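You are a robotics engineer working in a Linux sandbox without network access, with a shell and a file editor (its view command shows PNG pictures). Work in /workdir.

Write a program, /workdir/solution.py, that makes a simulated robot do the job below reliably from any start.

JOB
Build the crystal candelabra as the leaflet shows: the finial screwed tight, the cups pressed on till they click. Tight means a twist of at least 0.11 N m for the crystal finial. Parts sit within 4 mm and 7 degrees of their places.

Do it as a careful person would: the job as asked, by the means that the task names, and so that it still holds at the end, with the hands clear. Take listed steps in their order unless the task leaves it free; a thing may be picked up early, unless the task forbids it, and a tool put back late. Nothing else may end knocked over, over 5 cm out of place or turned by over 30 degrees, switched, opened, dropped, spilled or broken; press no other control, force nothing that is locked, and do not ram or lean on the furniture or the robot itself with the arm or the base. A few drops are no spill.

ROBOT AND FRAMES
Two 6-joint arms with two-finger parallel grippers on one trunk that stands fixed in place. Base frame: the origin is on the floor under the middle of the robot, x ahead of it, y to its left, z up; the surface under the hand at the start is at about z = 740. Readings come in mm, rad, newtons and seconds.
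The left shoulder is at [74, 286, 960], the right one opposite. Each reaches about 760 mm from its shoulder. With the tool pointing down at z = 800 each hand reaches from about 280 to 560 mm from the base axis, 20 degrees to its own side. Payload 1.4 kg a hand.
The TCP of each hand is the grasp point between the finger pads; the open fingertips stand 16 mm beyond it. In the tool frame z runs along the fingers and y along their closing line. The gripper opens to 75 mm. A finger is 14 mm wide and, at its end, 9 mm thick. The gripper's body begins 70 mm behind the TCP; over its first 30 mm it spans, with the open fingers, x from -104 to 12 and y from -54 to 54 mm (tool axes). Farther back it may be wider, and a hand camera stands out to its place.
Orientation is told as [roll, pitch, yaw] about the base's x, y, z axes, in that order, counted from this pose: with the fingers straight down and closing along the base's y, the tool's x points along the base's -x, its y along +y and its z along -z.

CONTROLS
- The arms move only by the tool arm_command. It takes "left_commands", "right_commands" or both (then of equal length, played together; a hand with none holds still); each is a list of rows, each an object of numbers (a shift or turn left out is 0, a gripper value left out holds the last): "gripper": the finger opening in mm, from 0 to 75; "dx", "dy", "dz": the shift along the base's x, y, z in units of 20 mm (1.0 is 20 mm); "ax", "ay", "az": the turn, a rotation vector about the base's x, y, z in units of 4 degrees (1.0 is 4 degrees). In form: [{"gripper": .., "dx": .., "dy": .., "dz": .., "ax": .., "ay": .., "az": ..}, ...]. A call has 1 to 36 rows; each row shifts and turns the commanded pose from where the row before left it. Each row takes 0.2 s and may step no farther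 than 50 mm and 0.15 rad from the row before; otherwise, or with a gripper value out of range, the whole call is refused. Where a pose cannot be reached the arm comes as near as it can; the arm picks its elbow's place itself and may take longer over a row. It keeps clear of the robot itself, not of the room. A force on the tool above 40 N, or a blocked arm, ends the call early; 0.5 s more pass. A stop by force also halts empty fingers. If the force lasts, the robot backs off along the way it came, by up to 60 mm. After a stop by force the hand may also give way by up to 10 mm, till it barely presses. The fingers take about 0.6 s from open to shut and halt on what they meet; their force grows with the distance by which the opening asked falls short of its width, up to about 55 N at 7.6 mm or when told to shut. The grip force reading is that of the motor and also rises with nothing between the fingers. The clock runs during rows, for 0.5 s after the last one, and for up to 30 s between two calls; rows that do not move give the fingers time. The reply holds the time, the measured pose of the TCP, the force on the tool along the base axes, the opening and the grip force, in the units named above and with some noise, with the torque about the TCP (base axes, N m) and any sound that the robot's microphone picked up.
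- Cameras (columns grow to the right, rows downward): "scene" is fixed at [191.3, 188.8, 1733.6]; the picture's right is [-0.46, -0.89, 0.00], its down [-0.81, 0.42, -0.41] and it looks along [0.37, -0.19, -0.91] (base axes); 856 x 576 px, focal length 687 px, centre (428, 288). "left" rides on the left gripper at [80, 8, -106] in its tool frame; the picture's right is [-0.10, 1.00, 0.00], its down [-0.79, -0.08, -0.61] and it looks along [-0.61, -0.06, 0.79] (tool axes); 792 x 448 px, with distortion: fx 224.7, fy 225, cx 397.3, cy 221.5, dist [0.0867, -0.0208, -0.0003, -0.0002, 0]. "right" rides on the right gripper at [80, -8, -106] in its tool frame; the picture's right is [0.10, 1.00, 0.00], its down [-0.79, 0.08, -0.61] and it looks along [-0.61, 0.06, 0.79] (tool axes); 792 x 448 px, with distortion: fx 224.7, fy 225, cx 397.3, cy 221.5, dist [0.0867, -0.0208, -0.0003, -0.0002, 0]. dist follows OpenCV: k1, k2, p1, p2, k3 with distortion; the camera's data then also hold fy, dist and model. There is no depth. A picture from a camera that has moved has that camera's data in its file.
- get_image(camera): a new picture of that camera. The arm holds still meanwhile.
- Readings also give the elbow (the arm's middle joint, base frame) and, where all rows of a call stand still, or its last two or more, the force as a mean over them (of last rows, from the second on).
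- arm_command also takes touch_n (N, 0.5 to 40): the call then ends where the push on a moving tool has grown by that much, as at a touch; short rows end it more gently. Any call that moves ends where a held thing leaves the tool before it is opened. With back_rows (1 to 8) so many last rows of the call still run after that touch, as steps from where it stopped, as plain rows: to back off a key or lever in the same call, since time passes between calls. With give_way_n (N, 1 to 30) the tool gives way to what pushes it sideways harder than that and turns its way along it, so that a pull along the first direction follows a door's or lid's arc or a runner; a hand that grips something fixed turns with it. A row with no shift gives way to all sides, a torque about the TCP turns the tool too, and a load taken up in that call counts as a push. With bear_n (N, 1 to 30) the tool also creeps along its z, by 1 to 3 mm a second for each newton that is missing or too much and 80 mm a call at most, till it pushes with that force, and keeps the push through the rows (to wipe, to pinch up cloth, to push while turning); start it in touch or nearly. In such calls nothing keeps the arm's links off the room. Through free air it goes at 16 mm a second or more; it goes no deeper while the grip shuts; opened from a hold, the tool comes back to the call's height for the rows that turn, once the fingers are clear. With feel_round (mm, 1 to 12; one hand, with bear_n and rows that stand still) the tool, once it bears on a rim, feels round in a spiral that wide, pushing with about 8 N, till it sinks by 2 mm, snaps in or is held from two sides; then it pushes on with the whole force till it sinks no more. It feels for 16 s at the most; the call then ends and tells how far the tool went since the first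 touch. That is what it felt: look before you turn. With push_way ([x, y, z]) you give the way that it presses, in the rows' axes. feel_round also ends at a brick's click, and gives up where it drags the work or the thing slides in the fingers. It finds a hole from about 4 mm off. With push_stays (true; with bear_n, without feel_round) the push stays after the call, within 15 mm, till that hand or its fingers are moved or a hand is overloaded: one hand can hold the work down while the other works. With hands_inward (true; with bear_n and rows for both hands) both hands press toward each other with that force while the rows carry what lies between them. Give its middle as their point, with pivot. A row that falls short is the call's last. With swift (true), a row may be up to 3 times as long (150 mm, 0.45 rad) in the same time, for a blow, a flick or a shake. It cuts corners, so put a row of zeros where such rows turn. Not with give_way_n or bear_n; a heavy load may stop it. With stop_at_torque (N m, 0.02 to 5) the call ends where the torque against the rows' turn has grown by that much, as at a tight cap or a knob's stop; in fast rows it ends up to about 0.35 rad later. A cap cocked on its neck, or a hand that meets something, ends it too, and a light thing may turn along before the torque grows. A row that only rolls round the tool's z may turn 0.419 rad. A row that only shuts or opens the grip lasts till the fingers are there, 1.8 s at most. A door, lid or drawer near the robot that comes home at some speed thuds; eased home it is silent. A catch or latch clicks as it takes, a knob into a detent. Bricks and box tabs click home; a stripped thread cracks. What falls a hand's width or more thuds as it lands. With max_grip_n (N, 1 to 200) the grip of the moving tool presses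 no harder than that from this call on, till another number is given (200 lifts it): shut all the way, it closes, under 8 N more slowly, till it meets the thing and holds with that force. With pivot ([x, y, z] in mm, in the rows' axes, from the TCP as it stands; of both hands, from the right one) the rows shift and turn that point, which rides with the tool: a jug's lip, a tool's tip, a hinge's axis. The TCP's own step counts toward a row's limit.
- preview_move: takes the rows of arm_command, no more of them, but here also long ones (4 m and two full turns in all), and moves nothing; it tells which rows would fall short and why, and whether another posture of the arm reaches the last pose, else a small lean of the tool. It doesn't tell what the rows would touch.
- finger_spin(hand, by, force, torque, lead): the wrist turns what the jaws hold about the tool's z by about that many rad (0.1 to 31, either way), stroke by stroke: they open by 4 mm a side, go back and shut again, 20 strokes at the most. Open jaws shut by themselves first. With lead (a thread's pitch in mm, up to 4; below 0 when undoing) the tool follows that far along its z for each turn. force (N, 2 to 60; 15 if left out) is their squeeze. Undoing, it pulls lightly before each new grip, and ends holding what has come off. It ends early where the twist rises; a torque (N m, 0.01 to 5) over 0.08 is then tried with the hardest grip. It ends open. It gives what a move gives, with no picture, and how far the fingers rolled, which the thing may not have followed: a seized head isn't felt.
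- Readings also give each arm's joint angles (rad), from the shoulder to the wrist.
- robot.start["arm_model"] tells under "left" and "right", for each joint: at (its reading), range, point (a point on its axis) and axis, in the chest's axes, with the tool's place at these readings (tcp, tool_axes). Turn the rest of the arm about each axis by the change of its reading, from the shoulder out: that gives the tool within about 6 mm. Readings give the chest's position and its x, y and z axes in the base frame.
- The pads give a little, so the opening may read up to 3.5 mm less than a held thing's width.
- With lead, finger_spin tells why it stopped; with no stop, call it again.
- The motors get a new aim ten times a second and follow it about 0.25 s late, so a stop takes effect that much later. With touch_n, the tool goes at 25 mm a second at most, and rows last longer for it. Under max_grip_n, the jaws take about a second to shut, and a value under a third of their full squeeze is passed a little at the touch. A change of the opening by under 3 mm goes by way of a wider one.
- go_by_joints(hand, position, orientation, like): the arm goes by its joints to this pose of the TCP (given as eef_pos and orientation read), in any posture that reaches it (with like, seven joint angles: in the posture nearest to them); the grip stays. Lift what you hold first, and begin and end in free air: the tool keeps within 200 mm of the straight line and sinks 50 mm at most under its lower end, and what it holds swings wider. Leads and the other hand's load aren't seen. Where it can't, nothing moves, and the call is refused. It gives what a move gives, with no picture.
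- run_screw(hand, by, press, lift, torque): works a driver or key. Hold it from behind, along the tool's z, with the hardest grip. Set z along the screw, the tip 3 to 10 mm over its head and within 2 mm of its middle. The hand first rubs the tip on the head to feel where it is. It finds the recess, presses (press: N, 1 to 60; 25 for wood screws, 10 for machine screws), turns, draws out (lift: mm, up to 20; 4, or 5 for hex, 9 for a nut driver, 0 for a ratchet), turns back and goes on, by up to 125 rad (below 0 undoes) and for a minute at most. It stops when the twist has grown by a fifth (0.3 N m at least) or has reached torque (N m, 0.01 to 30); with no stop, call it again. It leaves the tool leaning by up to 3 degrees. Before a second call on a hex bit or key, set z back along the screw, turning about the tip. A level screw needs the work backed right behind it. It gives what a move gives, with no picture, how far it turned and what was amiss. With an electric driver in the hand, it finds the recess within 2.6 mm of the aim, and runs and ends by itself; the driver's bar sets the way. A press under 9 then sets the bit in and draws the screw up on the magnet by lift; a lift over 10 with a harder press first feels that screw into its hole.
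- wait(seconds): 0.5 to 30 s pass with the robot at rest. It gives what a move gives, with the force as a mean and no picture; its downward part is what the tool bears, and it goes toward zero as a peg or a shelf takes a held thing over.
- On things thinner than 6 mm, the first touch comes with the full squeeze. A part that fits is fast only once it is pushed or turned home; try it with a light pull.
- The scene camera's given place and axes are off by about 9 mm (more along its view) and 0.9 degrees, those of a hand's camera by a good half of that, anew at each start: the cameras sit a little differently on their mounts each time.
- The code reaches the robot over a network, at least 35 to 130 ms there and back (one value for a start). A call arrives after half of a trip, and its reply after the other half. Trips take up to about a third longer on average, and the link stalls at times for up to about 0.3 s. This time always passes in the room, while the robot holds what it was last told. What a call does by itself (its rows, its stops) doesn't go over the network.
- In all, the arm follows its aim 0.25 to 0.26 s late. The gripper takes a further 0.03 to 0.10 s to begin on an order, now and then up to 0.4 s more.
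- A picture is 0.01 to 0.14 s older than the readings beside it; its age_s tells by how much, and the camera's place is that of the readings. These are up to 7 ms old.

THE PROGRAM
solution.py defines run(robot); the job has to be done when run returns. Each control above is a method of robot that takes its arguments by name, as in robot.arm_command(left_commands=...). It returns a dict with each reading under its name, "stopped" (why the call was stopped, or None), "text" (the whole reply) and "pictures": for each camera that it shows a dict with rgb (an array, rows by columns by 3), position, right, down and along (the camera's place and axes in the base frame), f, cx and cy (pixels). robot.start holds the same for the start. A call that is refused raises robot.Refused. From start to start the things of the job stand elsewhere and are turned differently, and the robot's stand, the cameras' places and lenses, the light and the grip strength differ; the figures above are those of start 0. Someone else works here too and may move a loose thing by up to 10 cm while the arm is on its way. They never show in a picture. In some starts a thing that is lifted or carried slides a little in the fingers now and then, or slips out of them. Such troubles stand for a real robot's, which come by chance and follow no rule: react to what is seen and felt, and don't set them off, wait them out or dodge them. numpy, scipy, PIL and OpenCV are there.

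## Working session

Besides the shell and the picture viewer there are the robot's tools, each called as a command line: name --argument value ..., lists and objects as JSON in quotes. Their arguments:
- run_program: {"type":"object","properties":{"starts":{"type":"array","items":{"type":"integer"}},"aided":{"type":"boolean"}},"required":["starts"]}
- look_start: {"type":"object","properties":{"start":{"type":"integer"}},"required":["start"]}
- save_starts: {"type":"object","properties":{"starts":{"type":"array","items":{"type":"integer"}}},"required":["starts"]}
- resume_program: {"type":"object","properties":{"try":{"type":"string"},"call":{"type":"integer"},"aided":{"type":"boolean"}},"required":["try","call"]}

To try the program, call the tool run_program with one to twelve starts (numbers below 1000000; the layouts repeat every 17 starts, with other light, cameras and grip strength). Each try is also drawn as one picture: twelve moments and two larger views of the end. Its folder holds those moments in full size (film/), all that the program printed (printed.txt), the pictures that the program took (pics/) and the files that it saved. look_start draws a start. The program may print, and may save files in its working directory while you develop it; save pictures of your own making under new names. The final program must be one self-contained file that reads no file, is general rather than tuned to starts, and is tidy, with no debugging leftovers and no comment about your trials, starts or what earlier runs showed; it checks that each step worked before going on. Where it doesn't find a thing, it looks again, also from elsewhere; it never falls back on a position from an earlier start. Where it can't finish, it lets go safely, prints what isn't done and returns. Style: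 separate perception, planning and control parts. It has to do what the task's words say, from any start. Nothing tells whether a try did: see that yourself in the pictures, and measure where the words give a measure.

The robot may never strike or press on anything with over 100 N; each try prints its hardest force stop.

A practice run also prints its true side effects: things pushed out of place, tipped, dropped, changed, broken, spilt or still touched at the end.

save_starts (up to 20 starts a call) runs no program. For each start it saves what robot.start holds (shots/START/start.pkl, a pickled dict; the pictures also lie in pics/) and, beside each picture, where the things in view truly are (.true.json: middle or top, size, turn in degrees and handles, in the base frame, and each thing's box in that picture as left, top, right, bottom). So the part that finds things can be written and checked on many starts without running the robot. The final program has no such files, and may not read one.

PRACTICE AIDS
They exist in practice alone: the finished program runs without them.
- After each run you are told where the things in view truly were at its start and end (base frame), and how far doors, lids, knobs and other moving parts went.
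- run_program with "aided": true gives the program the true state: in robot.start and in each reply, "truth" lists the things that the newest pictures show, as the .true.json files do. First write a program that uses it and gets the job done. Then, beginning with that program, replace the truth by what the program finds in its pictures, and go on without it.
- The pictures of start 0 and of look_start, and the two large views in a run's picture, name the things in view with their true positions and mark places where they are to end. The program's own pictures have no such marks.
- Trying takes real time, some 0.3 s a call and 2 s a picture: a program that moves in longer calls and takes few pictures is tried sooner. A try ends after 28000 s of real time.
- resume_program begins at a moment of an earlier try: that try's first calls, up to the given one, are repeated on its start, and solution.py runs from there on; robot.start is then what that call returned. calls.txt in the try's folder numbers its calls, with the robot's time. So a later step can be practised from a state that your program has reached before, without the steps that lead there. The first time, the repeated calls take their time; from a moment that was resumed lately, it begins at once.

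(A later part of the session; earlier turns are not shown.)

```bash
cd /workdir; sed -n 45,202p src/20_kit.py; cat src/35_find.py
```

```text
MAT_SIZE, MAT_THICKNESS = np.array([295.7, 696.0]), 8.0
TABLE_HEIGHT = 745.0


def crown_solids():
    solids = [Lathe([(0, 0), (12.6, 0), (12.6, 43.5), (0, 43.5)], 'gold')]
    arm = [(10, 16), (37.8, 4.6), (58.8, 4.1), (77.9, 8.9), (87.7, 22.7)]
    branch = [(10, 11.9), (29.9, 16.3), (51.5, 28.2)]
    for quarter in range(4):
        out, between = heading(quarter * np.pi / 2), heading((quarter + 0.5) * np.pi / 2)
        solids += [
            Lathe([(0, 24.9), (17.4, 24.9), (17.4, PAN_HEIGHT), (0, PAN_HEIGHT)], 'gold',
                  at=out * PAN_RADIUS),
            Lathe([(2.8, PAN_HEIGHT), (2.8, PIN_HEIGHT), (0, PIN_HEIGHT)], slack=0.3,
                  at=out * PAN_RADIUS),
            Lathe([(0, 25.1), (10.2, 25.1), (10.2, RING_HEIGHT), (0, RING_HEIGHT)], 'gold',
                  at=between * RING_RADIUS)]
        for way, line, radius in ((out, arm, 3.4), (between, branch, 2.2)):
            points = [way * r + UP * z for r, z in line]
            solids += [tube(a, b, radius, 'gold') for a, b in zip(points, points[1:])]
    return solids


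MAT_CORNERS = np.array([(1, -1, 0), (1, 1, 0), (-1, 1, 0), (-1, -1, 0)]) * np.r_[MAT_SIZE / 2, 0]
MAT = [Wire([a, b], unit(a + b), 'felt', 0.2)
       for a, b in zip(MAT_CORNERS, np.roll(MAT_CORNERS, 1, 0))]
RACK = Kind('rack', [
    block((-15.8, 15.8), (-106, 106), (60.1, 69.9), 'wood'),
    block((-15.8, 96.3), (-106, 106), (0, 8.3), 'wood'),
    block((-15.8, 15.8), (-106, -96.8), (8.3, 60.1), 'wood'),
    block((-15.8, 15.8), (96.8, 106), (8.3, 60.1), 'wood'),
    block((52.8, 96.3), (-106, 106), (8.3, 31.5), 'wood')], yaw_period=2 * np.pi)
FOOT = Kind('foot', [
    Lathe([(0, 0), (60, 0), (60, 13.7), (56.5, 16.2), (52.7, 18.5), (16.9, 24.9),
           (11.7, COLLAR_HEIGHT), (0, COLLAR_HEIGHT)], 'gold'),
    Lathe([(2.9, COLLAR_HEIGHT), (2.9, 168), (2.7, 168), (2.7, 178), (1.6, ROD_HEIGHT),
           (0, ROD_HEIGHT)])])
BALL = Kind('crystal ball bead', [
    Lathe([(0, 0), (10.7, 0), (19.6, 10.3), (19.6, 23.7), (10.7, 34), (0, 34)], 'pale', 0.5)],
    width=39, grip_height=17, squeeze=25, rests=(0, 49, 90))
SPACER = Kind('rhinestone spacer', [
    Lathe([(0, 0), (14.1, 0), (14.1, 13), (5, 13), (0, 13)], 'pale', 0.3, creases=(2, 3))],
    width=28.5, grip_height=10, grip_depth=11, squeeze=25, rests=(0, 90))
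BARREL = Kind('pink barrel bead', [
    Lathe([(0, 0), (9.7, 0), (14.1, 12.4), (14.1, 31.6), (9.7, 44), (0, 44)], 'pink', 0.3)],
    width=28, grip_height=22, squeeze=25, rests=(0, 90))
CROWN = Kind('crown', crown_solids(), width=25, grip_height=37, grip_depth=7, yaw_period=np.pi / 2,
             weight=1.8)
FINIAL = Kind('crystal finial', [
    Lathe([(0, 0), (10.7, 0), (8.8, 16.8)], 'gold'),
    Lathe([(8.8, 16.8), (14.6, 20), (14.6, 32), (8.4, 39), (0, 39)], 'pale', 0.6)],
    width=29.5, grip_height=26, rests=(0, 90, 180))
DROP = Kind('pink crystal drop', [
    Lathe([(0, 0), (4.5, 17.2), (3.2, 58.1)], 'pink', 0.3),
    Lathe([(0, 58.1), (9.1, 58.1), (9.1, 69.5), (4.5, 74), (0, 74)], 'pale', 0.3)],
    count=4, width=18, grip_height=68, grip_depth=11, shelf=12, sunk=58, rests=(84,))
CUP = Kind('candle cup', [
    Lathe([(0, 0), (10.8, 0), (14.5, 11.3), (14.5, 32), (12.1, 32), (0, 32)], 'pale', 0.25,
          creases=(3, 4))], count=4, width=29, grip_height=21, rests=(0, 90, 180))
CANDLE = Kind('white taper candle', [
    Lathe([(0, 0), (10.6, 0), (10.6, 101.9), (4.8, 110), (0, 110)], 'pale')],
    count=4, width=21, grip_height=58, shelf=8, sunk=24, rests=(0, 90))
BEADS = (BALL, SPACER, BARREL)
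LEAFLET_ORDER = BEADS + (CROWN, FINIAL, DROP, CUP, CANDLE)


class Seat:
    """A place for one part of a kind on the thing that bears it.

    The part's base enters depth above its place. Tilts lists the hand's tilts, the best first.
    """

    def __init__(self, kind, bearer, local, depth, tilts=()):
        self.kind, self.bearer, self.local, self.depth = kind, bearer, local, depth
        self.tilts = np.array(tilts) * DEG

    def frame(self, height=0.0):
        return self.bearer.world @ raised(self.local, height)

    def point(self, height=0.0):
        return self.frame(height)[:3, 3]

    def height_of(self, part):
        return unplace(self.frame(), part.position)[2]


def leaflet_seats(foot, crown):
    seats, height = [], COLLAR_HEIGHT
    for kind in BEADS + (CROWN, FINIAL):
        tilts = {CROWN: (35, 40, 30), FINIAL: (40, 35, 45)}.get(kind, (45, 40, 35, 30))
        seats.append(Seat(kind, foot, upright(0, 0, height, 2 * DEG), ROD_HEIGHT - height, tilts))
        height += kind.height
    for quarter in range(4):
        pan = heading(quarter * np.pi / 2) * PAN_RADIUS + UP * PAN_HEIGHT
        ring = heading((quarter + 0.5) * np.pi / 2) * RING_RADIUS + UP * RING_HEIGHT
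        socket = pan + UP * (CUP.height - SOCKET_DEPTH)
        seats += [Seat(DROP, crown, pose(ring - UP * DROP.sunk), DROP.sunk, (35, 40, 30, 45, 25)),
                  Seat(CUP, crown, pose(pan), PIN_HEIGHT - PAN_HEIGHT, (30, 35, 25, 40, 45)),
                  Seat(CANDLE, crown, pose(socket), SOCKET_DEPTH, (50, 55, 45, 60, 40))]
    return seats


def rack_holes(rack):
    return [Seat(kind, rack, pose((x, y, kind.shelf)), kind.sunk)
            for kind, x in ((DROP, 0.0), (CANDLE, 75.0)) for y in (-82.5, -27.5, 27.5, 82.5)]


FULL_OPENING = 75.0
FINGERTIPS = np.array([(7, 0, 16), (-8, 0, 14)])
WRIST_ROOM = Hull([(-44, 0, -160) + 66 * unit(way)
                   for way in itertools.product((-1, 0, 1), repeat=3) if any(way)])


class Gripper(Body):
    """A hand with its fingers and its camera. Its frame is the tool frame."""

    def __init__(self, side, world, camera_world):
        super().__init__(side, [block((-104, 14), (-54, 54), (-100, -62), slack=None),
                                block((-80, -8), (-36, 36), (-290, -100), slack=None),
                                block((-8, 58), (-16, 16), (-130, -110), slack=None)], world)
        self.camera = Body('camera', [block((-22, 22), (-16, 16), (-32, 3), slack=None)],
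                           camera_world, self)
        self.stated_mount = self.camera.local
        self.fingers = [Body('finger', self._finger(sign), parent=self) for sign in (1, -1)]
        rail = [(2.1, y if side == 'right' else -y, -71.2) for y in (2, 20)]
        self.rail = Body('rail', [Wire(rail, UP, 'dark')], world, self)
        self.open_to(FULL_OPENING)

    @staticmethod
    def _finger(sign):
        mirror = np.array([1, sign, 1])
        back = ((7, 7, 16), (-8, 7, 14), (7, 25, -50), (7, 25, -70), (-82, 25, -70))
        corners = [(x, y, z) for x, thickness, z in back for y in (0, thickness)]
        edges = (([(5.5, 3, 14.8), (5.8, 7.4, -11), (6.4, 22.2, -48.1)], (0, 1, 0)),
                 ([(-7, -0.1, 13.2), (-17.3, -0.1, 2), (-36.2, 1.1, -19.4)], (0, -1, 0)),
                 ([(5.6, 0.2, 15.8), (5.6, 2.6, 15.8)], (0, 0, 1)))
        return [Hull(corners * mirror, slack=None)] + [
            Wire(points * mirror, outward * mirror, 'dark') for points, outward in edges]

    def open_to(self, width):
        for finger, sign in zip(self.fingers, (1, -1)):
            finger.local = pose((0, sign * width / 2, 0))

    @property
    def pieces(self):
        return [self, self.camera] + self.fingers

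    def shells(self, width):
        """The hand's hulls, each with its pose in the tool frame. The camera's comes first."""
        return ([(self.camera.local, self.camera.solids[0])]
                + [(np.eye(4), hull) for hull in self.solids + [WRIST_ROOM]]
                + [(pose((0, sign * width / 2, 0)), finger.solids[0])
                   for finger, sign in zip(self.fingers, (1, -1))])

    def skin(self, width):
        return np.vstack([place(frame, hull.skin()) for frame, hull in self.shells(width)])


def calibrate_mount(gripper, views):
    """Finds where the camera truly sits on the hand, from the outlines of the open fingers."""
    camera, marks = gripper.camera, gripper.fingers + [gripper.rail]
    stated, results = gripper.stated_mount, []
    for x, z in ((0, 0), (-7, 0), (7, 0), (0, -9), (0, 9), (-7, 9), (7, 9), (-7, -9), (7, -9)):
        camera.local = shifted(stated, (x, 0, z))
        outlines = fit(views, marks, {camera: freedom(6, 0.4, 0.4)}, (40, 20, 10, 4), clear=True)
        results.append((min(mean_support(outlines, mark) for mark in marks), camera.local))
    camera.local = pose(max(results, key=first)[1][:3, 3], stated[:3, :3])
    outlines = fit(views, marks, {camera: freedom(6, 0.4, 0.4)}, (5, 3), clear=True)
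    return min(mean_support(outlines, finger) for finger in gripper.fingers)


def is_anchored(outline, mat):
    """Whether the picture bears out the camera's pose, by the mat or by the things as a whole."""
    return max(outline.quality(), mean_support([outline], mat)) > 0.46


def register(arm, view, mat, things, others):
    """Fits the hand's pose to its view of the mat and the things.

    Where that fails it is sought more widely, and if found, the arm forgets what it had learnt.
    """
    def attempt(frame, slack, reaches):
        hand.world = frame
        return fit([view], [mat] + things, {hand: slack}, reaches, others)[0]

    hand, expected, doubt = arm.gripper, arm.gripper.world, arm.doubt()
    wide = doubt[:3].max() + 200 * doubt[3:].max() > 9
    if is_anchored(attempt(expected, doubt, (30, 16, 8) if wide else (14, 7)), mat):
        return
    fitted, finds = hand.world, []
    for tilt, k in [(0, 0), *itertools.product((6, 12), range(6))]:
        frame = turned(expected, tilt * DEG * heading(k * np.pi / 3), hand.camera.position)
        outline = attempt(frame, freedom(15, 4, 4), (50, 25, 12, 6))
        if outline.quality() > 0.47 and verdict([outline], mat) >= 0:
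            finds.append((outline.quality(), hand.world))
    hand.world = max(finds, key=first)[1] if finds else fitted
    if finds:
        arm.forget()


def rough_mat(views, height):
    """The pose at which a mat of its size covers the most felt in the views, or None."""
    points = []
    for view in views:
        mask = np.uint8(view.colours['felt'] > 0.6)
        mask = cv2.morphologyEx(mask, cv2.MORPH_OPEN, np.ones((5, 5)))
        rows, columns = np.nonzero(mask[::3, ::3])
        if len(rows):
            points.append(view.on_level(3 * np.c_[columns, rows], height)[:, :2])
    if sum(map(len, points)) < 300:
        return None
    points, cell, best = np.vstack(points), 8.0, (0, None)
    middle, bins = np.median(points, axis=0), np.arange(-75.5, 76) * cell
    for yaw in np.arange(-90, 90, 3) * DEG:
        axes = turn(UP * yaw)[:2, :2]
        felt = np.float32(np.histogram2d(*((points - middle) @ axes).T, bins)[0] > 0)
        cover = cv2.blur(felt, tuple(int(n) for n in MAT_SIZE[::-1] / cell))
        cover = cv2.GaussianBlur(cover, (0, 0), 2)
        if cover.max() > best[0]:
            centre = (np.array(np.unravel_index(cover.argmax(), cover.shape)) - 75) * cell
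            best = (cover.max(), upright(*middle + axes @ centre, height, yaw))
    return best[1]


def sweep(view, body, places, blind, tolerance):
    """With the body at each place: how many rim points the view bears out, and should show."""
    found, expected = np.zeros((2, len(places)))
    home = body.world
    tiles = np.unique(np.round(places[:, :2] / 80), axis=0, return_inverse=True)[1].ravel()
    for tile in np.unique(tiles):
        chosen = np.nonzero(tiles == tile)[0]
        body.world = pose(places[chosen].mean(axis=0), home[:3, :3])
        outline = Outline(view, [body], spacing=4, clear=len(body.solids) < 3)
        rim = np.nonzero(outline.rim & (outline.colour != ''))[0]
        rim = rim[::len(rim) // 70 + 1]
        if not len(rim):
            continue
        pixels = view.project(outline.points[rim] + (places[chosen] - body.position)[:, None])
        reach = 1 + tolerance * np.linalg.norm(outline.rate[rim], axis=1, keepdims=True)
        across = outline.normal[rim] * reach
        inner, outer = view.read(view.rgb, pixels - across), view.read(view.rgb, pixels + across)
        contrast = ((inner - outer) ** 2).sum(axis=2)
        trust = contrast / (contrast + (8 + 0.1 * inner.mean(axis=2)) ** 2)
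        for colour in set(outline.colour[rim]):
            mine = outline.colour[rim] == colour
            inside = view.read(view.colours[colour], (pixels - across)[:, mine])
            outside = view.read(view.colours[colour], (pixels + across)[:, mine])
            trust[:, mine] *= inside * (1 - 0.7 * outside)
        seen = view.shows(pixels) * (1 - view.read(blind, pixels))
        found[chosen], expected[chosen] = (trust * seen).sum(axis=1), seen.sum(axis=1)
    body.world = home
    return found, expected


def blind_spots(view, bodies):
    """An image that is 1 where one of the bodies stands before the mat."""
    step = 4
    pixels = np.stack(np.meshgrid(*(np.arange(0, n, step) + 1.5 for n in view.size)), -1)
    ends = view.camera.position + 2000 * unit(view.rays(pixels))
    hidden = view.hidden(ends, bodies).reshape(pixels.shape[:2])
    return cv2.resize(np.float32(hidden), tuple(view.size))


def coverage(views, blinds, marks, places):
    """For the marks, points with a colour each, shifted to each place: the share that show it."""
    found, expected = np.zeros((2, len(places)))
    for view, blind in zip(views, blinds):
        for point, colour in marks:
            pixels = view.project(places + point)
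            u, v = np.clip(pixels.round(), 0, view.size - 1).astype(int).T
            seen = view.shows(pixels) * (1 - blind[v, u])
            found += seen * view.colours[colour][v, u]
            expected += seen
    return found / (expected + 0.25 * len(marks))


def marks_in(kind, frame, count):
    """So many points inside a thing of the kind in that pose, each with its colour."""
    marks = [(point, solid.colour) for solid in kind.solids if solid.colour
             for point in place(frame, solid.centre + 0.6 * (solid.skin() - solid.centre))]
    return [marks[int(i)] for i in np.linspace(0, len(marks) - 1, count + 2)[1:-1]]


def grid_step(kind):
    return float(np.clip(kind.radius / 15, 3, 7))


def grid(kind, floor, area):
    """Places on the floor, within a half length and a half width of its origin."""
    x, y = np.meshgrid(*(np.arange(-half, half, grid_step(kind)) for half in area))
    return place(floor, np.c_[x.ravel(), y.ravel(), np.zeros(x.size)])


def attitudes(kind, lean):
    """The poses that a thing of the kind can have over a place, with that lean."""
    if np.sin(lean) > 0.1:
        yaws = np.arange(0, 2 * np.pi, 10 / kind.height)
    else:
        yaws = np.arange(0, kind.yaw_period or 1e-6, grid_step(kind) / kind.radius)
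    return [upright(0, 0, 0, yaw) @ kind.resting(lean) for yaw in yaws]


def likely_poses(views, blinds, kind, places, frames):
    """Of a kind's poses over the places, those that suit the views best, each with its score."""
    if len(frames) > 1:
        main = kind.solids[-1 if kind is FINIAL else 0]
        middle = UP * place(frames[0], main.centre)[2]
        fitting = coverage(views, blinds, [(middle, main.colour)], places)
        if main.colour == 'pale':
            fitting *= coverage(views, blinds, [(middle, 'odd')], places)
        places = places[np.argsort(-fitting)[:700]]
    count = 24 if kind.yaw_period else 8
    covered = np.array([coverage(views, blinds, marks_in(kind, frame, count), places)
                        for frame in frames])
    least = 0.22 if kind.sunk else 0.3
    if len(frames) > 1:
        least = np.sort(covered, axis=None)[-40 if kind.yaw_period else -3000]
    guesses = []
    for frame, likely in zip(frames, covered >= least):
        if likely.any():
            origins = places[likely] + frame[:3, 3]
            found, expected = np.sum([sweep(view, kind.body(frame), origins, blind,
                                            0.55 * grid_step(kind))
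                                      for view, blind in zip(views, blinds)], axis=0)
            scores = found / (expected + 12)
            guesses += [(scores[i], pose(origins[i], frame[:3, :3]))
                        for i in np.argsort(-scores)[:900]]
    return sorted(guesses, key=first, reverse=True)


def alike(kind, a, b):
    """Whether two poses of a thing are too close to be worth trying both."""
    apart = np.linalg.norm(kind.middle(a) - kind.middle(b))
    return apart < np.clip(kind.radius, 14, 40) and a[:3, 2] @ b[:3, 2] > 0.9


def candidates(views, blinds, kind, places, others, lean=0.0):
    """Bodies of the kind, with that lean on one of the places, each with how well it is seen."""
    frames = attitudes(kind, lean)
    slack = freedom(grid_step(kind), 0, 5 * (len(frames) > 1), lift=0)
    results, tried = [], []
    for score, frame in likely_poses(views, blinds, kind, places, frames):
        if len(results) >= 3 * kind.count + 4 or score < 0.12:
            break
        if not any(alike(kind, frame, other) for other in tried):
            fits = []
            for reaches in [(6, 3), (24, 12, 6, 3)] if kind.yaw_period else [(6, 3)]:
                body = kind.body(frame)
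                outlines = fit(views, [body], {body: slack}, reaches, others)
                fits.append(((score + mean_support(outlines, body)) / 2, body))
            results.append(max(fits, key=first))
            tried += [frame, results[-1][1].world]
    return results


def slips_of(part):
    """Poses in the hand that a part may have after sliding down between the pads."""
    return [inverse(part.parent.world) @ raised(part.world, -slid) for slid in (4, 8, 12, 17, 23)]


def topplings_of(part):
    """Other poses in which a part on the floor could be resting at the same place."""
    kind = part.kind
    middle = kind.middle(part.world)
    floor = upright(*middle[:2], kind.lowest(part.world), azimuth(part.world[:3, 2]))
    if kind.height > 4 * kind.radius:
        return [turned(part.world, UP * np.pi, middle)]
    return [floor @ upright(0, 0, 0, yaw) @ kind.resting(lean) for lean in kind.rests
            for yaw in np.arange(0, 360 if np.sin(lean) > 0.1 else 1, 45) * DEG]
```

```bash
cd /workdir; cat src/38_scene.py src/40_arm_model.py
```

```text
def is_held(thing):
    return isinstance(thing.parent, Gripper)


def crowded(body, things):
    """Whether one of the things takes up the room of this one."""
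    for thing in things:
        x, y, z = unplace(body.world, place(thing.world, thing.kind.skin)).T
        within = np.hypot(x, y) < min(body.kind.radius, 60) - 5
        if (within & (z > 2) & (z < body.kind.height - 2)).any():
            return True
    return False


class Trouble(Exception):
    """A step did not work. The message says what was seen or felt."""


class Impasse(Exception):
    """There is no way on."""


class Scene:
    """What is known of the mat and the things on it, kept up to date from the hand cameras.

    Missing things are those whose place is not known. Upset ones have been lost at some time.
    """

    SEEN, SURELY_SEEN = 0.3, 0.45

    def __init__(self, link, arms):
        self.link, self.arms, self.mat = link, arms, None
        self.kit = [kind.body(np.eye(4)) for kind in (FOOT, RACK) + LEAFLET_ORDER
                    for _ in range(kind.count)]
        self.foot, self.rack, self.crown = (
            next(thing for thing in self.kit if thing.kind is kind) for kind in (FOOT, RACK, CROWN))
        self.seats, self.holes = leaflet_seats(self.foot, self.crown), rack_holes(self.rack)
        self.missing, self.upset, self.refuted = list(self.kit), set(), []

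    @property
    def things(self):
        """The things whose places are known."""
        missing = set(self.missing)
        return [thing for thing in self.kit if missing.isdisjoint(thing.lineage())]

    @property
    def level(self):
        return self.mat.position[2]

    def ground(self, points):
        """The height of the mat or the table under each of the points."""
        beside = (np.abs(unplace(self.mat.world, points)[:, :2]) > MAT_SIZE / 2 + 2).any(axis=1)
        return self.level - MAT_THICKNESS * beside

    def occupant(self, seat):
        for thing in self.kit:
            if thing.kind is seat.kind and thing.parent is seat.bearer:
                if np.linalg.norm(thing.position - seat.point()) < 20:
                    return thing
        return None

    def unfinished(self):
        """The seats that lack their part, or whose part is yet to be made fast.

        They come in the leaflet's order, and within a step from the far side to the near.
        """
        seats = [seat for seat in self.seats for part in [self.occupant(seat)]
                 if not part or (seat.kind in (FINIAL, CUP) and not part.fixed)]
        return sorted(seats, key=lambda seat: (LEAFLET_ORDER.index(seat.kind),
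                                               -np.linalg.norm(seat.point()[:2])))

    def seat_for(self, part):
        return next(seat for seat in self.unfinished() if seat.kind is part.kind)

    def spares(self, kind):
        return [thing for thing in self.things
                if thing.kind is kind and thing.parent in (None, self.rack)]

    def hands(self):
        return [piece for arm in self.arms for piece in arm.gripper.pieces]

    def views(self, arms):
        return [View(self.link.picture(arm.side), arm.gripper.camera) for arm in arms]

    def find_mat(self, views):
        """Fixes the common frame by the mat, as both hands see it."""
        rough = rough_mat(views, TABLE_HEIGHT)
        if rough is None:
            return False
        guesses = [arm.gripper.world for arm in self.arms]
        results = []
        for nudge in ((0, 0), (25, 0), (-25, 0), (0, 30), (0, -30)):
            mat = Body('mat', MAT, rough @ pose((*nudge, 0)))
            for arm, guess in zip(self.arms, guesses):
                arm.gripper.world = guess
            loose = {mat: freedom(60, 0, 8, lift=12),
                     **{arm.gripper: freedom(6, 3, 3) for arm in self.arms}}
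            outlines = fit(views, [mat], loose, (50, 30, 16, 8, 3), self.hands())
            results.append((min(outline.support(mat)[0] for outline in outlines), mat,
                            [(arm.gripper.world, arm.gripper.doubt) for arm in self.arms]))
            if results[-1][0] > 0.55:
                break
        support, mat, hands = max(results, key=first)
        for arm, guess, (frame, doubt) in zip(self.arms, guesses, hands):
            arm.gripper.world, arm.gripper.doubt = (frame if support > self.SEEN else guess), doubt
            if support > self.SEEN:
                arm.learn()
        self.mat = mat if support > self.SEEN else None
        return self.mat is not None

    def look(self, arms, loose=None, reaches=(10, 5, 3), guesses=None):
        """Takes a picture with each arm, and fits the hands and the loose things to them.

        Guesses lists, for some of the loose things, other poses on their bearers to start from.
        """
        loose, guesses, views = loose or {}, guesses or {}, self.views(arms)
        adrift = {*guesses, *(arm.gripper for arm in self.arms),
                  *(body for body, slack in loose.items() if slack[0] > 2)}
        unsure = [thing for thing in self.things if adrift.intersection(thing.lineage())]
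        steady = [thing for thing in self.things if thing not in unsure]
        for arm, view in zip(arms, views):
            register(arm, view, self.mat, steady, self.hands() + unsure)
        hands = {arm.gripper: arm.doubt() for arm in arms}
        for _ in range(2):
            for body, frames in guesses.items():
                others = self.hands() + [thing for thing in self.things if thing is not body]
                choose_guess(views, body, [body.local] + frames, loose[body], others)
            outlines = fit(views, [self.mat] + self.things, hands | loose, reaches, self.hands())
            gone = [thing for thing in self.things
                    if thing.parent is None and verdict(outlines, thing) < 0]
            astray = verdict(outlines, self.mat) < 0
            if astray or not [thing for thing in gone if self.follow(views, thing)]:
                break
        for arm, outline in zip(arms, outlines):
            if is_anchored(outline, self.mat):
                arm.learn()
            arm.refresh()
        return outlines

    def follow(self, views, thing):
        """Looks round its old place for a thing that may have been moved. Tells if it is found."""
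        if lean_of(thing.world) > 10 * DEG:
            return False
        others = [other for other in self.things if thing not in other.lineage()]
        floor = pose(thing.position, self.mat.world[:3, :3])
        found = self.strewn(views, thing.kind, [0], floor, (125, 125), others + self.hands())
        for score, body in sorted(found, key=first, reverse=True):
            if score > self.SURELY_SEEN and not crowded(body, others):
                self.adopt(thing, body)
                return True
        return False

    def snapshot(self, arm):
        """A view from where the arm is now, that stays valid when the arm has moved on."""
        view = self.look([arm])[0].view
        view.camera = Body('camera', world=view.camera.world)
        view.covers = [Body(piece.name, piece.solids, piece.world) for piece in self.hands()
                       if piece is not arm.gripper.camera]
        return view

    def strewn(self, views, kind, leans, floor, area, others):
        """Bodies of the kind that may lie within an area about the floor's origin, with scores.

        Upright ones are favoured, and so is the rack, which its load hides in part.
        """
        blinds = [blind_spots(view, others) for view in views]
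        places = grid(kind, floor, area)
        places[:, 2] = self.ground(places)
        return [(score + 0.03 * (lean == 0) + 0.06 * (kind is RACK), body) for lean in leans
                for score, body in candidates(views, blinds, kind, places, others, lean)]

    def seated(self, views, seat):
        """A body in the seat, after its score."""
        body = seat.kind.body(seat.frame())
        body.rest_on(seat.bearer)
        yaws = np.arange(0, seat.kind.yaw_period or 1e-6, 10 * DEG)
        guesses = [body.local @ upright(0, 0, 0, yaw) for yaw in yaws]
        slack = freedom(0.7, 0.7, 5 * (len(yaws) > 1), lift=3 if seat in self.seats else 0.3)
        return choose_guess(views, body, guesses, slack, self.things), body

    def take_stock(self, views, least, fallen):
        """Checks the loose things against the views, and seeks those that are missing.

        A find needs the least score. Only with fallen are things sought that are not upright.
        """
        if self.rack in self.things:
            self.follow(views, self.rack)
        for thing in self.kit:
            threaded = thing.kind in BEADS and thing.parent is self.foot
            if thing in self.things and not (thing.fixed or threaded or is_held(thing)):
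                others = [other for other in self.things if other is not thing]
                outlines = fit(views, [thing], {thing: freedom(1, lift=0)}, (4, 3), others)
                if verdict(outlines, thing) and mean_support(outlines, thing) < self.SEEN:
                    self.lose(thing)
        for group in ((FOOT,), (RACK,), (CROWN,), (DROP, CANDLE), BEADS + (FINIAL, CUP)):
            found = []
            for kind in {thing.kind for thing in self.missing if thing.kind in group}:
                found += [self.seated(views, seat) for seat in self.vacancies(kind)]
                if fallen or not kind.sunk:
                    found += self.strewn(views, kind, kind.rests if fallen else [0], self.mat.world,
                                         MAT_SIZE / 2 + (110 if fallen else 40), self.things)
            found = [(score - self.discredit(body), body) for score, body in found]
            for score, body in sorted(found, key=first, reverse=True):
                thing = next((thing for thing in self.missing if thing.kind is body.kind), None)
                if thing and score > least and (body.parent or not crowded(body, self.things)):
                    self.adopt(thing, body)

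    def vacancies(self, kind):
        """The empty holes for the kind, and its empty seats if the work has got as far as them."""
        due = self.unfinished()
        reached = LEAFLET_ORDER[:LEAFLET_ORDER.index(due[0].kind) + 1] if due else LEAFLET_ORDER
        return [seat for seat in self.holes + (self.seats if kind in reached else [])
                if seat.kind is kind and seat.bearer in self.things and not self.occupant(seat)]

    def discredit(self, body):
        """What it counts against a find that a closer look has shown nothing there before."""
        return 0.08 * sum(kind is body.kind and alike(kind, frame, body.world)
                          for kind, frame in self.refuted)

    def adopt(self, thing, body):
        """Takes the body that was found for the thing, turned no more than its shape asks for.

        The round foot keeps the mat's axes.
        """
        yaws = np.arange(0, 2 * np.pi, thing.kind.yaw_period or 2 * np.pi)
        frame = min((body.world @ upright(0, 0, 0, yaw) for yaw in yaws),
                    key=lambda frame: np.linalg.norm(difference(frame, thing.world)[3:]))
        thing.parent = body.parent
        thing.world = pose(body.position, (self.mat.world if thing is self.foot else frame)[:3, :3])
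        if thing in self.missing:
            self.missing.remove(thing)

    def assign(self, part, seat):
        """Takes the part to be sitting in the seat from now on."""
        if part.parent is not seat.bearer:
            yaw = yaw_of(inverse(seat.frame()) @ part.world)
            part.rest_on(seat.bearer, seat.local @ upright(0, 0, 0, yaw))

    def lose(self, thing):
        """Gives up what is known of the thing's place, so that it is sought anew."""
        if not is_held(thing):
            self.refuted.append((thing.kind, thing.world))
        thing.rest_on(None)
        self.upset.add(thing)
        if thing not in self.missing:
            self.missing.append(thing)
# ================================================================== model of an arm


class Chain:
    """An arm's joints, as the robot describes them."""

    def __init__(self, start, side):
        model = start['arm_model'][side]
        self.used = np.nonzero(np.any(model['axis'], axis=1))[0]
        chest = pose(start['chest position'], np.array(start['chest axes']).T)
        self.rest = np.array(model['at'])[self.used]
        self.low, self.high = np.array(model['range'])[self.used].T
        self.points = place(chest, model['point'])[self.used]
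        self.axes = unit(np.array(model['axis'])[self.used] @ chest[:3, :3].T)
        self.tool = chest @ pose(model['tcp'], turn(rotvec_of(np.array(model['tool_axes']).T)))

    def forward(self, angles):
        """The tool's pose, its Jacobian, and a point on each joint's axis."""
        rotation, shift = np.eye(3), np.zeros(3)
        points, axes = np.zeros((2, len(angles), 3))
        for i, change in enumerate(angles - self.rest):
            points[i], axes[i] = rotation @ self.points[i] + shift, rotation @ self.axes[i]
            rotation = rotation @ turn(self.axes[i] * change)
            shift = points[i] - rotation @ self.points[i]
        tool = pose(shift, rotation) @ self.tool
        return tool, np.c_[np.cross(axes, tool[:3, 3] - points), axes].T, points

    def solve(self, goal, angles):
        """The joint angles nearest to the given ones that reach the goal, or None."""
        scale = np.repeat([1, 200], 3)
        for _ in range(25):
            tool, jacobian, _ = self.forward(angles)
            error, jacobian = difference(goal, tool) * scale, jacobian * scale[:, None]
            if np.abs(error).max() < 0.3:
                return angles
            step = np.linalg.solve(jacobian.T @ jacobian + 20 * np.eye(6), jacobian.T @ error)
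            moved = np.clip(angles + step / max(1, 2 * np.abs(step).max()), self.low, self.high)
            if np.abs(moved - angles).max() < 1e-4:
                break
            angles = moved
        return None

    def margin(self, angles):
        """How far the nearest joint is from its stop, or the elbow from being stretched out."""
        return min((angles - self.low).min(), (self.high - angles).min(), angles[2] - 0.35)


class Deviation:
    """How the hand's true pose differs from the motors' reading, learnt from the pictures.

    A Kalman filter holds the big joints' backlash, the joints' offsets, their sag, the offsets of
    hand and base, and a remainder that counts only near the pose of the last picture. Flanks
    tells for each big joint, from -1 to 1, on which side of its backlash it stands.
    """

    BACKLASH = np.array([1.0, 0.6, 0.5]) / 1000
    LASTING = np.r_[0.6 * BACKLASH, np.full(6, 2 * DEG), 0.005, 0.005, 0.02, np.full(3, 4),
                    np.full(3, DEG), np.full(3, 8)]
    PASSING = freedom(0.9, 0.2, 0.2)
    LINK_WEIGHTS = np.array([0, 12.7, 9.8, 3.9, 3.9, 6.9])

    def __init__(self, chain):
        self.chain, self.seen_at, self.flanks = chain, np.eye(4), np.zeros(3)
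        self.state = np.r_[self.BACKLASH, np.zeros(len(self.LASTING) + 3)]
        self.covariance = np.diag(np.r_[self.LASTING, self.PASSING] ** 2)

    def _model(self, angles):
        tool, jacobian, points = self.chain.forward(angles)
        centres = (points + np.vstack([points[1:], tool[:3, 3]])) / 2
        torques = [self.LINK_WEIGHTS[i:] @ np.cross(centres[i:] - points[i], -UP)
                   @ jacobian[3:, i] / 1000 for i in (1, 2, 3)]
        rates = np.hstack([-jacobian[:, :3] * self.flanks, jacobian, jacobian[:, 1:4] * torques,
                           np.kron(np.eye(2), tool[:3, :3]), np.eye(6, 3), np.eye(6)])
        away = np.linalg.norm(difference(tool, self.seen_at) * np.repeat([1, 200], 3))
        keep = np.r_[np.ones(len(self.LASTING)), np.full(6, np.exp(-away / 120))]
        covariance = self.covariance * np.outer(keep, keep)
        covariance[-6:, -6:] += np.diag((1.02 - keep[-1] ** 2) * self.PASSING ** 2)
        return tool, rates, self.state * keep, covariance

    def at(self, angles):
        """The step from the read pose to the true one, and its standard deviation."""
        _, rates, state, covariance = self._model(angles)
        return rates @ state, np.sqrt(np.diag(rates @ covariance @ rates.T))

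    def learn(self, angles, step, doubt):
        self.seen_at, rates, state, covariance = self._model(angles)
        noise = np.diag(doubt ** 2 + freedom(0.1, 0.02, 0.02) ** 2)
        gain = covariance @ rates.T @ np.linalg.inv(rates @ covariance @ rates.T + noise)
        self.state = state + gain @ (step - rates @ state)
        self.covariance = covariance - gain @ rates @ covariance
```

```bash
cd /workdir; cat src/50_plan.py
```

```text
# ========================================================================= planning

LOOK_HEIGHT, HOVER = 55.0, 20.0


def tool_axes(yaw, tilt):
    """The fingers pointing down, tilted forward and then turned about the vertical."""
    return turn(UP * yaw) @ turn((0, -tilt, 0)) @ FINGERS_DOWN


def yaw_and_tilt(hand):
    return np.arctan2(-hand[0, 1], hand[1, 1]), np.arctan2(-hand[2, 0], -hand[2, 2])


def grip_on(kind, yaw, tilt):
    """The pose of the hand that holds a part, in the part's frame."""
    axes = tool_axes(yaw, tilt)
    return pose(UP * kind.grip_height - axes[:, 2] * kind.grip_depth, axes)


def centred(held, kind):
    """A part's pose in the tool frame once the closing fingers have lined it up between them."""
    middle = place(held, UP * kind.grip_height)
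    held = turned(held, swing(held[:3, 2], held[:3, 2] * (1, 0, 1)), middle)
    return shifted(held, middle * (0, -1, 0))


def between(start, end, spacing):
    """Poses from start to end at about that spacing, a degree counting as 5 mm."""
    step = difference(end, start)
    count = int(np.ceil(max(np.linalg.norm(step[:3]), 290 * np.linalg.norm(step[3:]), 1) / spacing))
    return [stepped(start, step * k / count) for k in range(1, count + 1)]


def carrying(hand, part, goal):
    """The hand's pose that brings the part which it holds to the goal, with the least turn."""
    held = hand @ part.local
    hand = turned(hand, swing(held[:3, 2], goal[:3, 2]), held[:3, 3])
    if part.kind.yaw_period:
        twist = wrapped(yaw_of(goal) - yaw_of(hand @ part.local), part.kind.yaw_period)
        hand = turned(hand, UP * twist, held[:3, 3])
    return shifted(hand, goal[:3, 3] - held[:3, 3])


class Space:
    """The room that one hand has among the things and beside the points on the other arm.

    Whatever lies close to the rest, the spot on which a part is taken or set, is left out.
    The gap to the other arm is widened each time that the robot has stopped for it.
    """

    LEAST_STRAIN, ARM_GAP = 0.68, 6.0

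    def __init__(self, scene, arm, opening=None, leave=(), other_arm=(), rest=None):
        self.scene, self.arm = scene, arm
        self.shells = arm.gripper.shells(arm.width if opening is None else opening)
        clouds = [np.zeros((0, 3))]
        for thing in scene.things:
            if thing.parent is arm.gripper and thing not in leave:
                self.shells += [(thing.local, hull) for hull in thing.kind.envelope]
            elif thing not in leave:
                clouds.append(place(thing.world, thing.kind.skin))
        points = np.vstack(clouds)
        if rest is not None:
            x, y, z = (points - rest).T
            points = points[(np.hypot(x, y) > 32) | (np.abs(z + 7) > 9)]
        self.points = np.vstack([points, np.reshape(other_arm, (-1, 3))])
        self.arm_gap = self.ARM_GAP + 12 * min(arm.link.near_misses, 3)
        self.pads = np.repeat([0, self.arm_gap], [len(points), len(other_arm)])
        self.corners = np.vstack([place(frame, hull.corners) for frame, hull in self.shells])

    def clearance(self, hand, enough=30.0):
        """The distance from the hand in that pose to the nearest thing, or to the leaflet."""
        points = unplace(hand, self.points)
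        beyond = unplace(self.scene.mat.world, place(hand, self.corners))[:, 0].max()
        nearest = min(enough, MAT_SIZE[0] / 2 + 70 - beyond)
        for frame, hull in self.shells:
            offsets, reach = points - place(frame, hull.centre), hull.radius + self.arm_gap
            near = np.einsum('ij,ij->i', offsets, offsets) < (reach + nearest) ** 2
            if near.any():
                gaps = hull.distance(unplace(frame, points[near])) - self.pads[near]
                nearest = min(nearest, gaps.min())
        return nearest

    def height(self, hand):
        corners = place(hand, self.corners)
        return (corners[:, 2] - self.scene.ground(corners)).min()

    def is_roomy(self, hand):
        return self.clearance(hand) > 25 and self.arm.margin(hand) > 0.03

    def strain(self, poses):
        """A cost for working in these poses: high near the joints' stops or near other things."""
        gap, margin = 25.0, 0.5
        for hand in poses[::-1]:
            gap = self.clearance(hand, gap)
            if gap < 1.5 or self.height(hand) < -1:
                return np.inf
        for hand in (poses[0], poses[-2], poses[-1]):
            margin = min(margin, self.arm.margin(hand))
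            if margin < 0.02:
                return np.inf
        return 0.1 / margin + 12 / gap


def detours(arm, end, level):
    """An end of a way, and poses to go round by: drawn in, or raised to the level and above."""
    inward = unit((arm.shoulder - end[:3, 3]) * (1, 1, 0))
    rises = {0.0} | {level - end[2, 3] + extra for extra in (0, 35, 70, 120)}
    return [end] + [shifted(end, UP * rise + inward * back)
                    for rise in sorted(rises) for back in (0, 70, 140) if rise or back]


def length_of(way):
    return sum(np.linalg.norm(a[:3, 3] - b[:3, 3]) + 10 for a, b in zip(way, way[1:]) if a is not b)


def choose_route(space, goal):
    """The shortest clear way to the goal through at most two other poses.

    The room that it leaves may be as small as that at either end, but grows away from them.
    """
    arm, start = space.arm, space.arm.gripper.world
    if space.clearance(goal) < 0:
        raise Trouble(f'the place for the {arm.side} hand is not free')
    room_at_ends = np.array([(space.clearance(end), space.height(end)) for end in (start, goal)])
    ends, shortfalls = np.array([start[:3, 3], goal[:3, 3]]), {}

    def shortfall(a, b):
        """By how much the leg from a to b lacks room at the worst; infinite if by much."""
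        worst = 0.0
        for hand in between(a, b, 14):
            away = np.linalg.norm(ends - hand[:3, 3], axis=1, keepdims=True)
            gap, height = np.minimum((room_at_ends - 2 + 0.2 * away).min(axis=0), 24)
            worst = max(worst, gap - space.clearance(hand, 24), height - space.height(hand))
            if worst > 10:
                return np.inf
        return worst if all(arm.margin(hand) > 0 for hand in between(a, b, 90)) else np.inf

    def is_clear(a, b, allowed):
        if a is not b and (id(a), id(b)) not in shortfalls:
            shortfalls[id(a), id(b)] = shortfall(a, b)
        return a is b or shortfalls[id(a), id(b)] < allowed

    level = ends[:, 2].max()
    ways = sorted(itertools.product([start], detours(arm, start, level), detours(arm, goal, level),
                                    [goal]), key=length_of)
    for allowed, (_, a, b, _) in itertools.product((0.5, 5, 10), ways):
        if all(is_clear(*leg, allowed) for leg in ((start, a), (b, goal), (a, b))):
            return [hand for hand in (a, b) if hand is not start and hand is not goal] + [goal]
    raise Trouble(f'the {arm.side} hand has no clear way')


def bearing(arm, point):
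    return azimuth(point - arm.shoulder)


def awkwardness(arm, hand):
    """A cost for how far the hand is turned away from the direction in which its arm reaches."""
    off = wrapped(yaw_and_tilt(hand)[0] - bearing(arm, hand[:3, 3]))
    return 0.5 * off ** 2 if abs(off) < 112 * DEG else np.inf


def least_strained(space, options, bound=np.inf):
    """Of the options, each a cost and poses, the one with the least sum of cost and strain."""
    best = (bound, None)
    for cost, poses in sorted(options, key=first):
        if cost + Space.LEAST_STRAIN < best[0]:
            best = min(best, (cost + space.strain(poses), poses), key=first)
    return best if best[1] else (np.inf, None)


def ledge_under(kind, point):
    """Where a part that stands or hangs with its base at the point is borne."""
    return point + UP * kind.sunk * (kind is DROP)


def release_height(seat, grip):
    """How far above its place a part is let go. The hand must not meet the rod or the mat."""
    if seat.kind not in BEADS:
        return 2.0 if seat.kind is DROP else 0.0
    over_rod = seat.depth - grip[2, 3] - 56 / max(-grip[2, 2], 0.1)
    over_mat = 15 - seat.local[2, 3] - place(grip, (102, 0, -95))[2]
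    return max(0.0, over_rod, over_mat)


def seating_space(scene, arm, part, seat):
    rest = ledge_under(part.kind, seat.point())
    return Space(scene, arm, part.kind.width + 12, [part], rest=rest)


def choose_seating(space, seat, grip):
    """The easiest poses through which a hand with that grip seats a part, after their cost."""
    if seat.kind.yaw_period:
        spins = np.arange(4) * seat.kind.yaw_period
    else:
        spins = (bearing(space.arm, seat.point()) - yaw_of(seat.frame()) - yaw_and_tilt(grip)[0]
                 + np.arange(-96, 97, 12) * DEG)
    options = []
    for spin in spins if 10 * DEG < yaw_and_tilt(grip)[1] < 108 * DEG else []:
        high, low = (seat.frame(height) @ upright(0, 0, 0, spin) @ grip
                     for height in (seat.depth + HOVER, release_height(seat, grip)))
        options.append((awkwardness(space.arm, low),
                        [high, *between(high, low, 30), drawn_back(low, 45)]))
    return least_strained(space, options)


def settlings(kind, tilt):
    """Ways to set down a part held at that tilt: cost, the hand's tilt and turn, the part's rest.

    The best leave it upright, or else lying with its top away from the arm.
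    """
    options = []
    for rest in {*kind.rests, *-kind.rests}:
        lying = abs(np.sin(rest)) > 0.1
        tolerance = 15 * DEG if lying else 32 * DEG * kind.radius / kind.height
        for hand_tilt in {np.clip(wrapped(tilt - rest), -limit * DEG, (15 + limit) * DEG)
                          for limit in (15, 30)}:
            miss = wrapped(tilt - rest - hand_tilt) / tolerance
            for off in np.array([0, 40, -40, 70, -70, 100, -100]) * DEG:
                top = lying * wrapped(off + np.pi * (rest < 0))
                cost = 0.5 * rest ** 2 + 1.2 * top ** 2 + miss ** 2 + 0.3 * off ** 2
                options.append((cost, hand_tilt, off, rest))
    return sorted(options)


def choose_set_down(scene, arm, part):
    """Poses through which the hand sets its part down on the mat, with room to take it anew."""
    kind = part.kind
    taken = np.vstack([place(thing.world, thing.kind.skin) for thing in scene.things
                       if thing is not part])
    ways, options = settlings(kind, yaw_and_tilt(inverse(part.local))[1])[:12], []
    for spot in place(scene.mat.world, [(x, y, 0) for x in (-110, -70, -30, 40)
                                        for y in range(-300, 301, 40)]):
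        room = np.hypot(*(taken - spot)[:, :2].T).min() - max(kind.radius, kind.height / 2)
        away = np.linalg.norm((spot - arm.shoulder)[:2])
        for cost, tilt, off, rest in ways if room > 15 and away < 500 else []:
            yaw = bearing(arm, spot) + off
            hand = pose(rotation=tool_axes(yaw, tilt))
            hand = shifted(hand, spot - kind.middle(hand @ part.local))
            lowest = min(kind.lowest(hand @ part.local), place(hand, FINGERTIPS)[:, 2].min())
            hand = raised(hand, scene.level + 1.5 - lowest)
            again = tool_axes(yaw + np.pi * (rest < 0), (-10 if rest else 40) * DEG)
            again = pose(spot + UP * 20, again)
            poses = [raised(hand, LOOK_HEIGHT), raised(again, LOOK_HEIGHT), again, hand,
                     drawn_back(hand, 45)]
            options.append((cost + 60 / room + away / 200, poses))
    poses = least_strained(Space(scene, arm, kind.width + 12, [part]), options)[1]
    if poses is None:
        raise Trouble(f'there is no room to set the {part.name} down')
    return poses[0], poses[-2]


def takings(arm, part, frame, tilt):
    """Ways to take a part in that frame at that tilt against it: their cost and the hand's poses.

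    The hand comes from above, or else from behind.
    """
    kind, on_end = part.kind, abs(frame[2, 2]) > 0.97
    ahead = (heading(bearing(arm, frame[:3, 3])) if on_end else -UP) @ frame[:3, :3]
    lift = max(LOOK_HEIGHT, kind.sunk + 15 if part.parent else 0)
    floor, options = kind.lowest(frame), []
    for spin in azimuth(ahead) + np.arange(0, 360, 12 if on_end else 180) * DEG:
        hand = frame @ grip_on(kind, spin, tilt)
        hand = raised(hand, max(0, floor + 1.5 - place(hand, FINGERTIPS)[:, 2].min()))
        cost, (yaw, hand_tilt) = awkwardness(arm, hand), yaw_and_tilt(hand)
        if np.isfinite(cost) and -38 * DEG < hand_tilt < 63 * DEG:
            ways = [(0, UP)] + [(1.5, unit(0.35 * UP - heading(yaw)))] * (part.parent is None)
            options += [(cost + extra, [shifted(hand, way * lift), shifted(hand, way * 25), hand])
                        for extra, way in ways]
    return options


class Taking:
    """How an arm takes a part that it sees in that frame: the hand's opening and its poses."""

    def __init__(self, arm, part, frame, opening, poses):
        self.arm, self.part, self.frame, self.opening, self.poses = arm, part, frame, opening, poses
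        self.grip = inverse(frame) @ poses[-1]
        self.way_out = unit(poses[0][:3, 3] - poses[-1][:3, 3])


def easiest_taking(scene, part, narrow, bound):
    """The cost of the easiest way to take the part for its seat, if under the bound, and that way.

    A grip with which the hand can't seat the part is the last choice, for it needs setting down.
    With narrow, the fingers open less, and may brush what stands beside the part.
    """
    kind, seat, best = part.kind, scene.seat_for(part), (bound, None)
    tilts = [(0.15 * rank, tilt) for rank, tilt in enumerate(seat.tilts)]
    tilts += sorted((1.5 + min(abs(tilt - seat.tilts[0]), 1.5), tilt)
                    for tilt in np.arange(-180, 180, 10) * DEG)
    frames = [part.world] + [kind.flipped(part.world)] * (kind in BEADS)
    for arm in sorted(scene.arms, key=lambda arm: np.linalg.norm(part.position - arm.shoulder)):
        crossing = max(0, -part.position[1] * np.sign(arm.shoulder[1])) / 50
        at_part = Space(scene, arm, kind.width + (3 if narrow else 20), [part],
                        rest=ledge_under(kind, part.position) if part.parent else None)
        at_seat = seating_space(scene, arm, part, seat)
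        for (tilt_cost, tilt), frame in itertools.product(tilts, frames):
            spare = best[0] - crossing - tilt_cost - Space.LEAST_STRAIN
            options = takings(arm, part, frame, tilt) if spare > Space.LEAST_STRAIN else []
            for group in [[option] for option in options] if kind.yaw_period else [options]:
                cost, poses = least_strained(at_part, group, spare)
                if poses:
                    taking = Taking(arm, part, frame, kind.width + (11 if narrow else 20), poses)
                    onward = min(choose_seating(at_seat, seat, taking.grip)[0],
                                 10 + 2 * settlings(kind, tilt)[0][0])
                    best = min(best, (crossing + tilt_cost + cost + onward, taking), key=first)
    return best


def neighbours_of(scene, part):
    """The small parts of other kinds that lie loose close to this one, the nearest first."""
    others = [(np.linalg.norm(thing.position - part.position), thing) for thing in scene.things
              if thing.parent is None and thing.kind not in (FOOT, RACK, CROWN, part.kind)]
    return [thing for away, thing in sorted(others, key=first) if away < 60 + part.kind.height]


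def choose_taking(scene, parts):
    """How to take one of the parts, upright and near ones first, or else one that is in the way."""
    parts = sorted(parts, key=lambda part: np.hypot(*part.position[:2]) + 1e3 * lean_of(part.world))
    for group, narrow in itertools.product((parts, neighbours_of(scene, parts[0])), (False, True)):
        best = (np.inf, None)
        for rank, part in enumerate(group):
            cost, taking = easiest_taking(scene, part, narrow, best[0] - 2 * rank)
            if taking:
                best = (cost + 2 * rank, taking)
        if best[1]:
            return best[1]
    return None


def watch_poses(arm, target, other_eye):
    """Poses from which to watch the target, with costs: best near and across the other's sight."""
    options = [(-0.4, arm.gripper.world)]
    for yaw in bearing(arm, target) + np.arange(-60, 61, 20) * DEG:
        for tilt, back, up in ((25, 70, 50), (25, 105, 70), (35, 80, 30), (35, 115, 50),
                               (35, 130, 60), (35, 150, 70), (35, 170, 75), (35, 190, 80),
                               (35, 225, 90), (35, 265, 100)):
            position = target - heading(yaw) * back + UP * up
            options.append((0.0, pose(position, tool_axes(yaw, tilt * DEG))))
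    for cost, hand in options:
        eye = hand @ arm.gripper.camera.local
        sight = target - eye[:3, 3]
        in_line = np.cos(azimuth(sight) - azimuth(target - other_eye)) ** 2
        off_centre = 1 - unit(sight) @ eye[:3, 2]
        yield cost + np.linalg.norm(sight) / 120 + 2.5 * in_line + 6 * off_centre, hand


def choose_watch_pose(scene, arm, worker, poses, opening, points):
    """A pose from which the arm's camera sees the points, clear of the working hand.

    That one goes through the poses, and works in the first.
    """
    swept = np.vstack([worker.skin(hand, opening) for hand in poses] + [points])
    space = Space(scene, arm, FULL_OPENING, other_arm=swept)
    covers = [Body('', [hull], poses[0] @ frame) for frame, hull in worker.gripper.shells(opening)]
    covers += [thing for thing in scene.things if thing.parent is not worker.gripper]
    other_eye = place(poses[0], worker.gripper.camera.local[:3, 3])
    (mount, _), *shells = arm.gripper.shells(FULL_OPENING)
    best = (np.inf, None)
    for cost, hand in sorted(watch_poses(arm, points.mean(axis=0), other_eye), key=first):
        if cost < best[0] and space.is_roomy(hand):
            own = [Body('', [hull], hand @ frame) for frame, hull in shells]
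            hidden = behind(place(hand, mount[:3, 3]), points, covers + own)
            best = min(best, (cost + 3 * hidden.mean(), hand), key=first)
    if best[1] is None:
        raise Trouble(f'the {arm.side} hand finds no place to watch from')
    return best[1]


def park_pose(arm):
    """A pose high on the arm's own side, clear of all the work."""
    side = np.sign(arm.shoulder[1])
    return pose((340, 270 * side, TABLE_HEIGHT + 260), tool_axes(-20 * DEG * side, 25 * DEG))


# Places over the mat's left half, as ahead, across, height and yaw in degrees, a row for a tour.
LOOKOUTS = (((-110, 230, 215, 0), (-130, 110, 215, -10)),
            ((-40, 300, 190, -35), (-150, 40, 190, -25), (0, 170, 230, -45)),
            ((-170, 300, 200, 15), (-60, 200, 170, 30), (-170, 150, 160, -40)))


def lookouts(scene, arm, tour):
    """Free poses from which the hand's camera looks over its side of the mat."""
    side, space, poses = np.sign(arm.shoulder[1]), Space(scene, arm, 20), []
    for ahead, across, height, yaw in LOOKOUTS[tour % len(LOOKOUTS)]:
        axes = tool_axes(side * yaw * DEG, 18 * DEG)
        hands = [scene.mat.world @ pose((ahead - back, side * across, height), axes)
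                 for back in (0, 40, 80)]
        poses += [hand for hand in hands if space.is_roomy(hand)][:1]
    return poses


def stroke_range(space, seat, tilt):
    """The widest run of yaws through which the hand can turn a part on its seat and leave it."""
    yaws = bearing(space.arm, seat.point()) - yaw_of(seat.frame()) + np.arange(-60, 61, 10) * DEG
    hands = [seat.frame(4) @ grip_on(seat.kind, yaw, tilt) for yaw in yaws]
    free = [min(space.arm.margin(hand), space.arm.margin(drawn_back(hand, 45))) > 0.06
            and space.clearance(hand) > 8 for hand in hands]
    runs = [(j - i, yaws[i], yaws[j]) for i in range(len(yaws)) for j in range(i + 2, len(yaws))
            if all(free[i:j + 1])]
    if not runs:
        raise Trouble(f'there is no room to turn the {seat.kind.name}')
    return max(runs)[1:]
```

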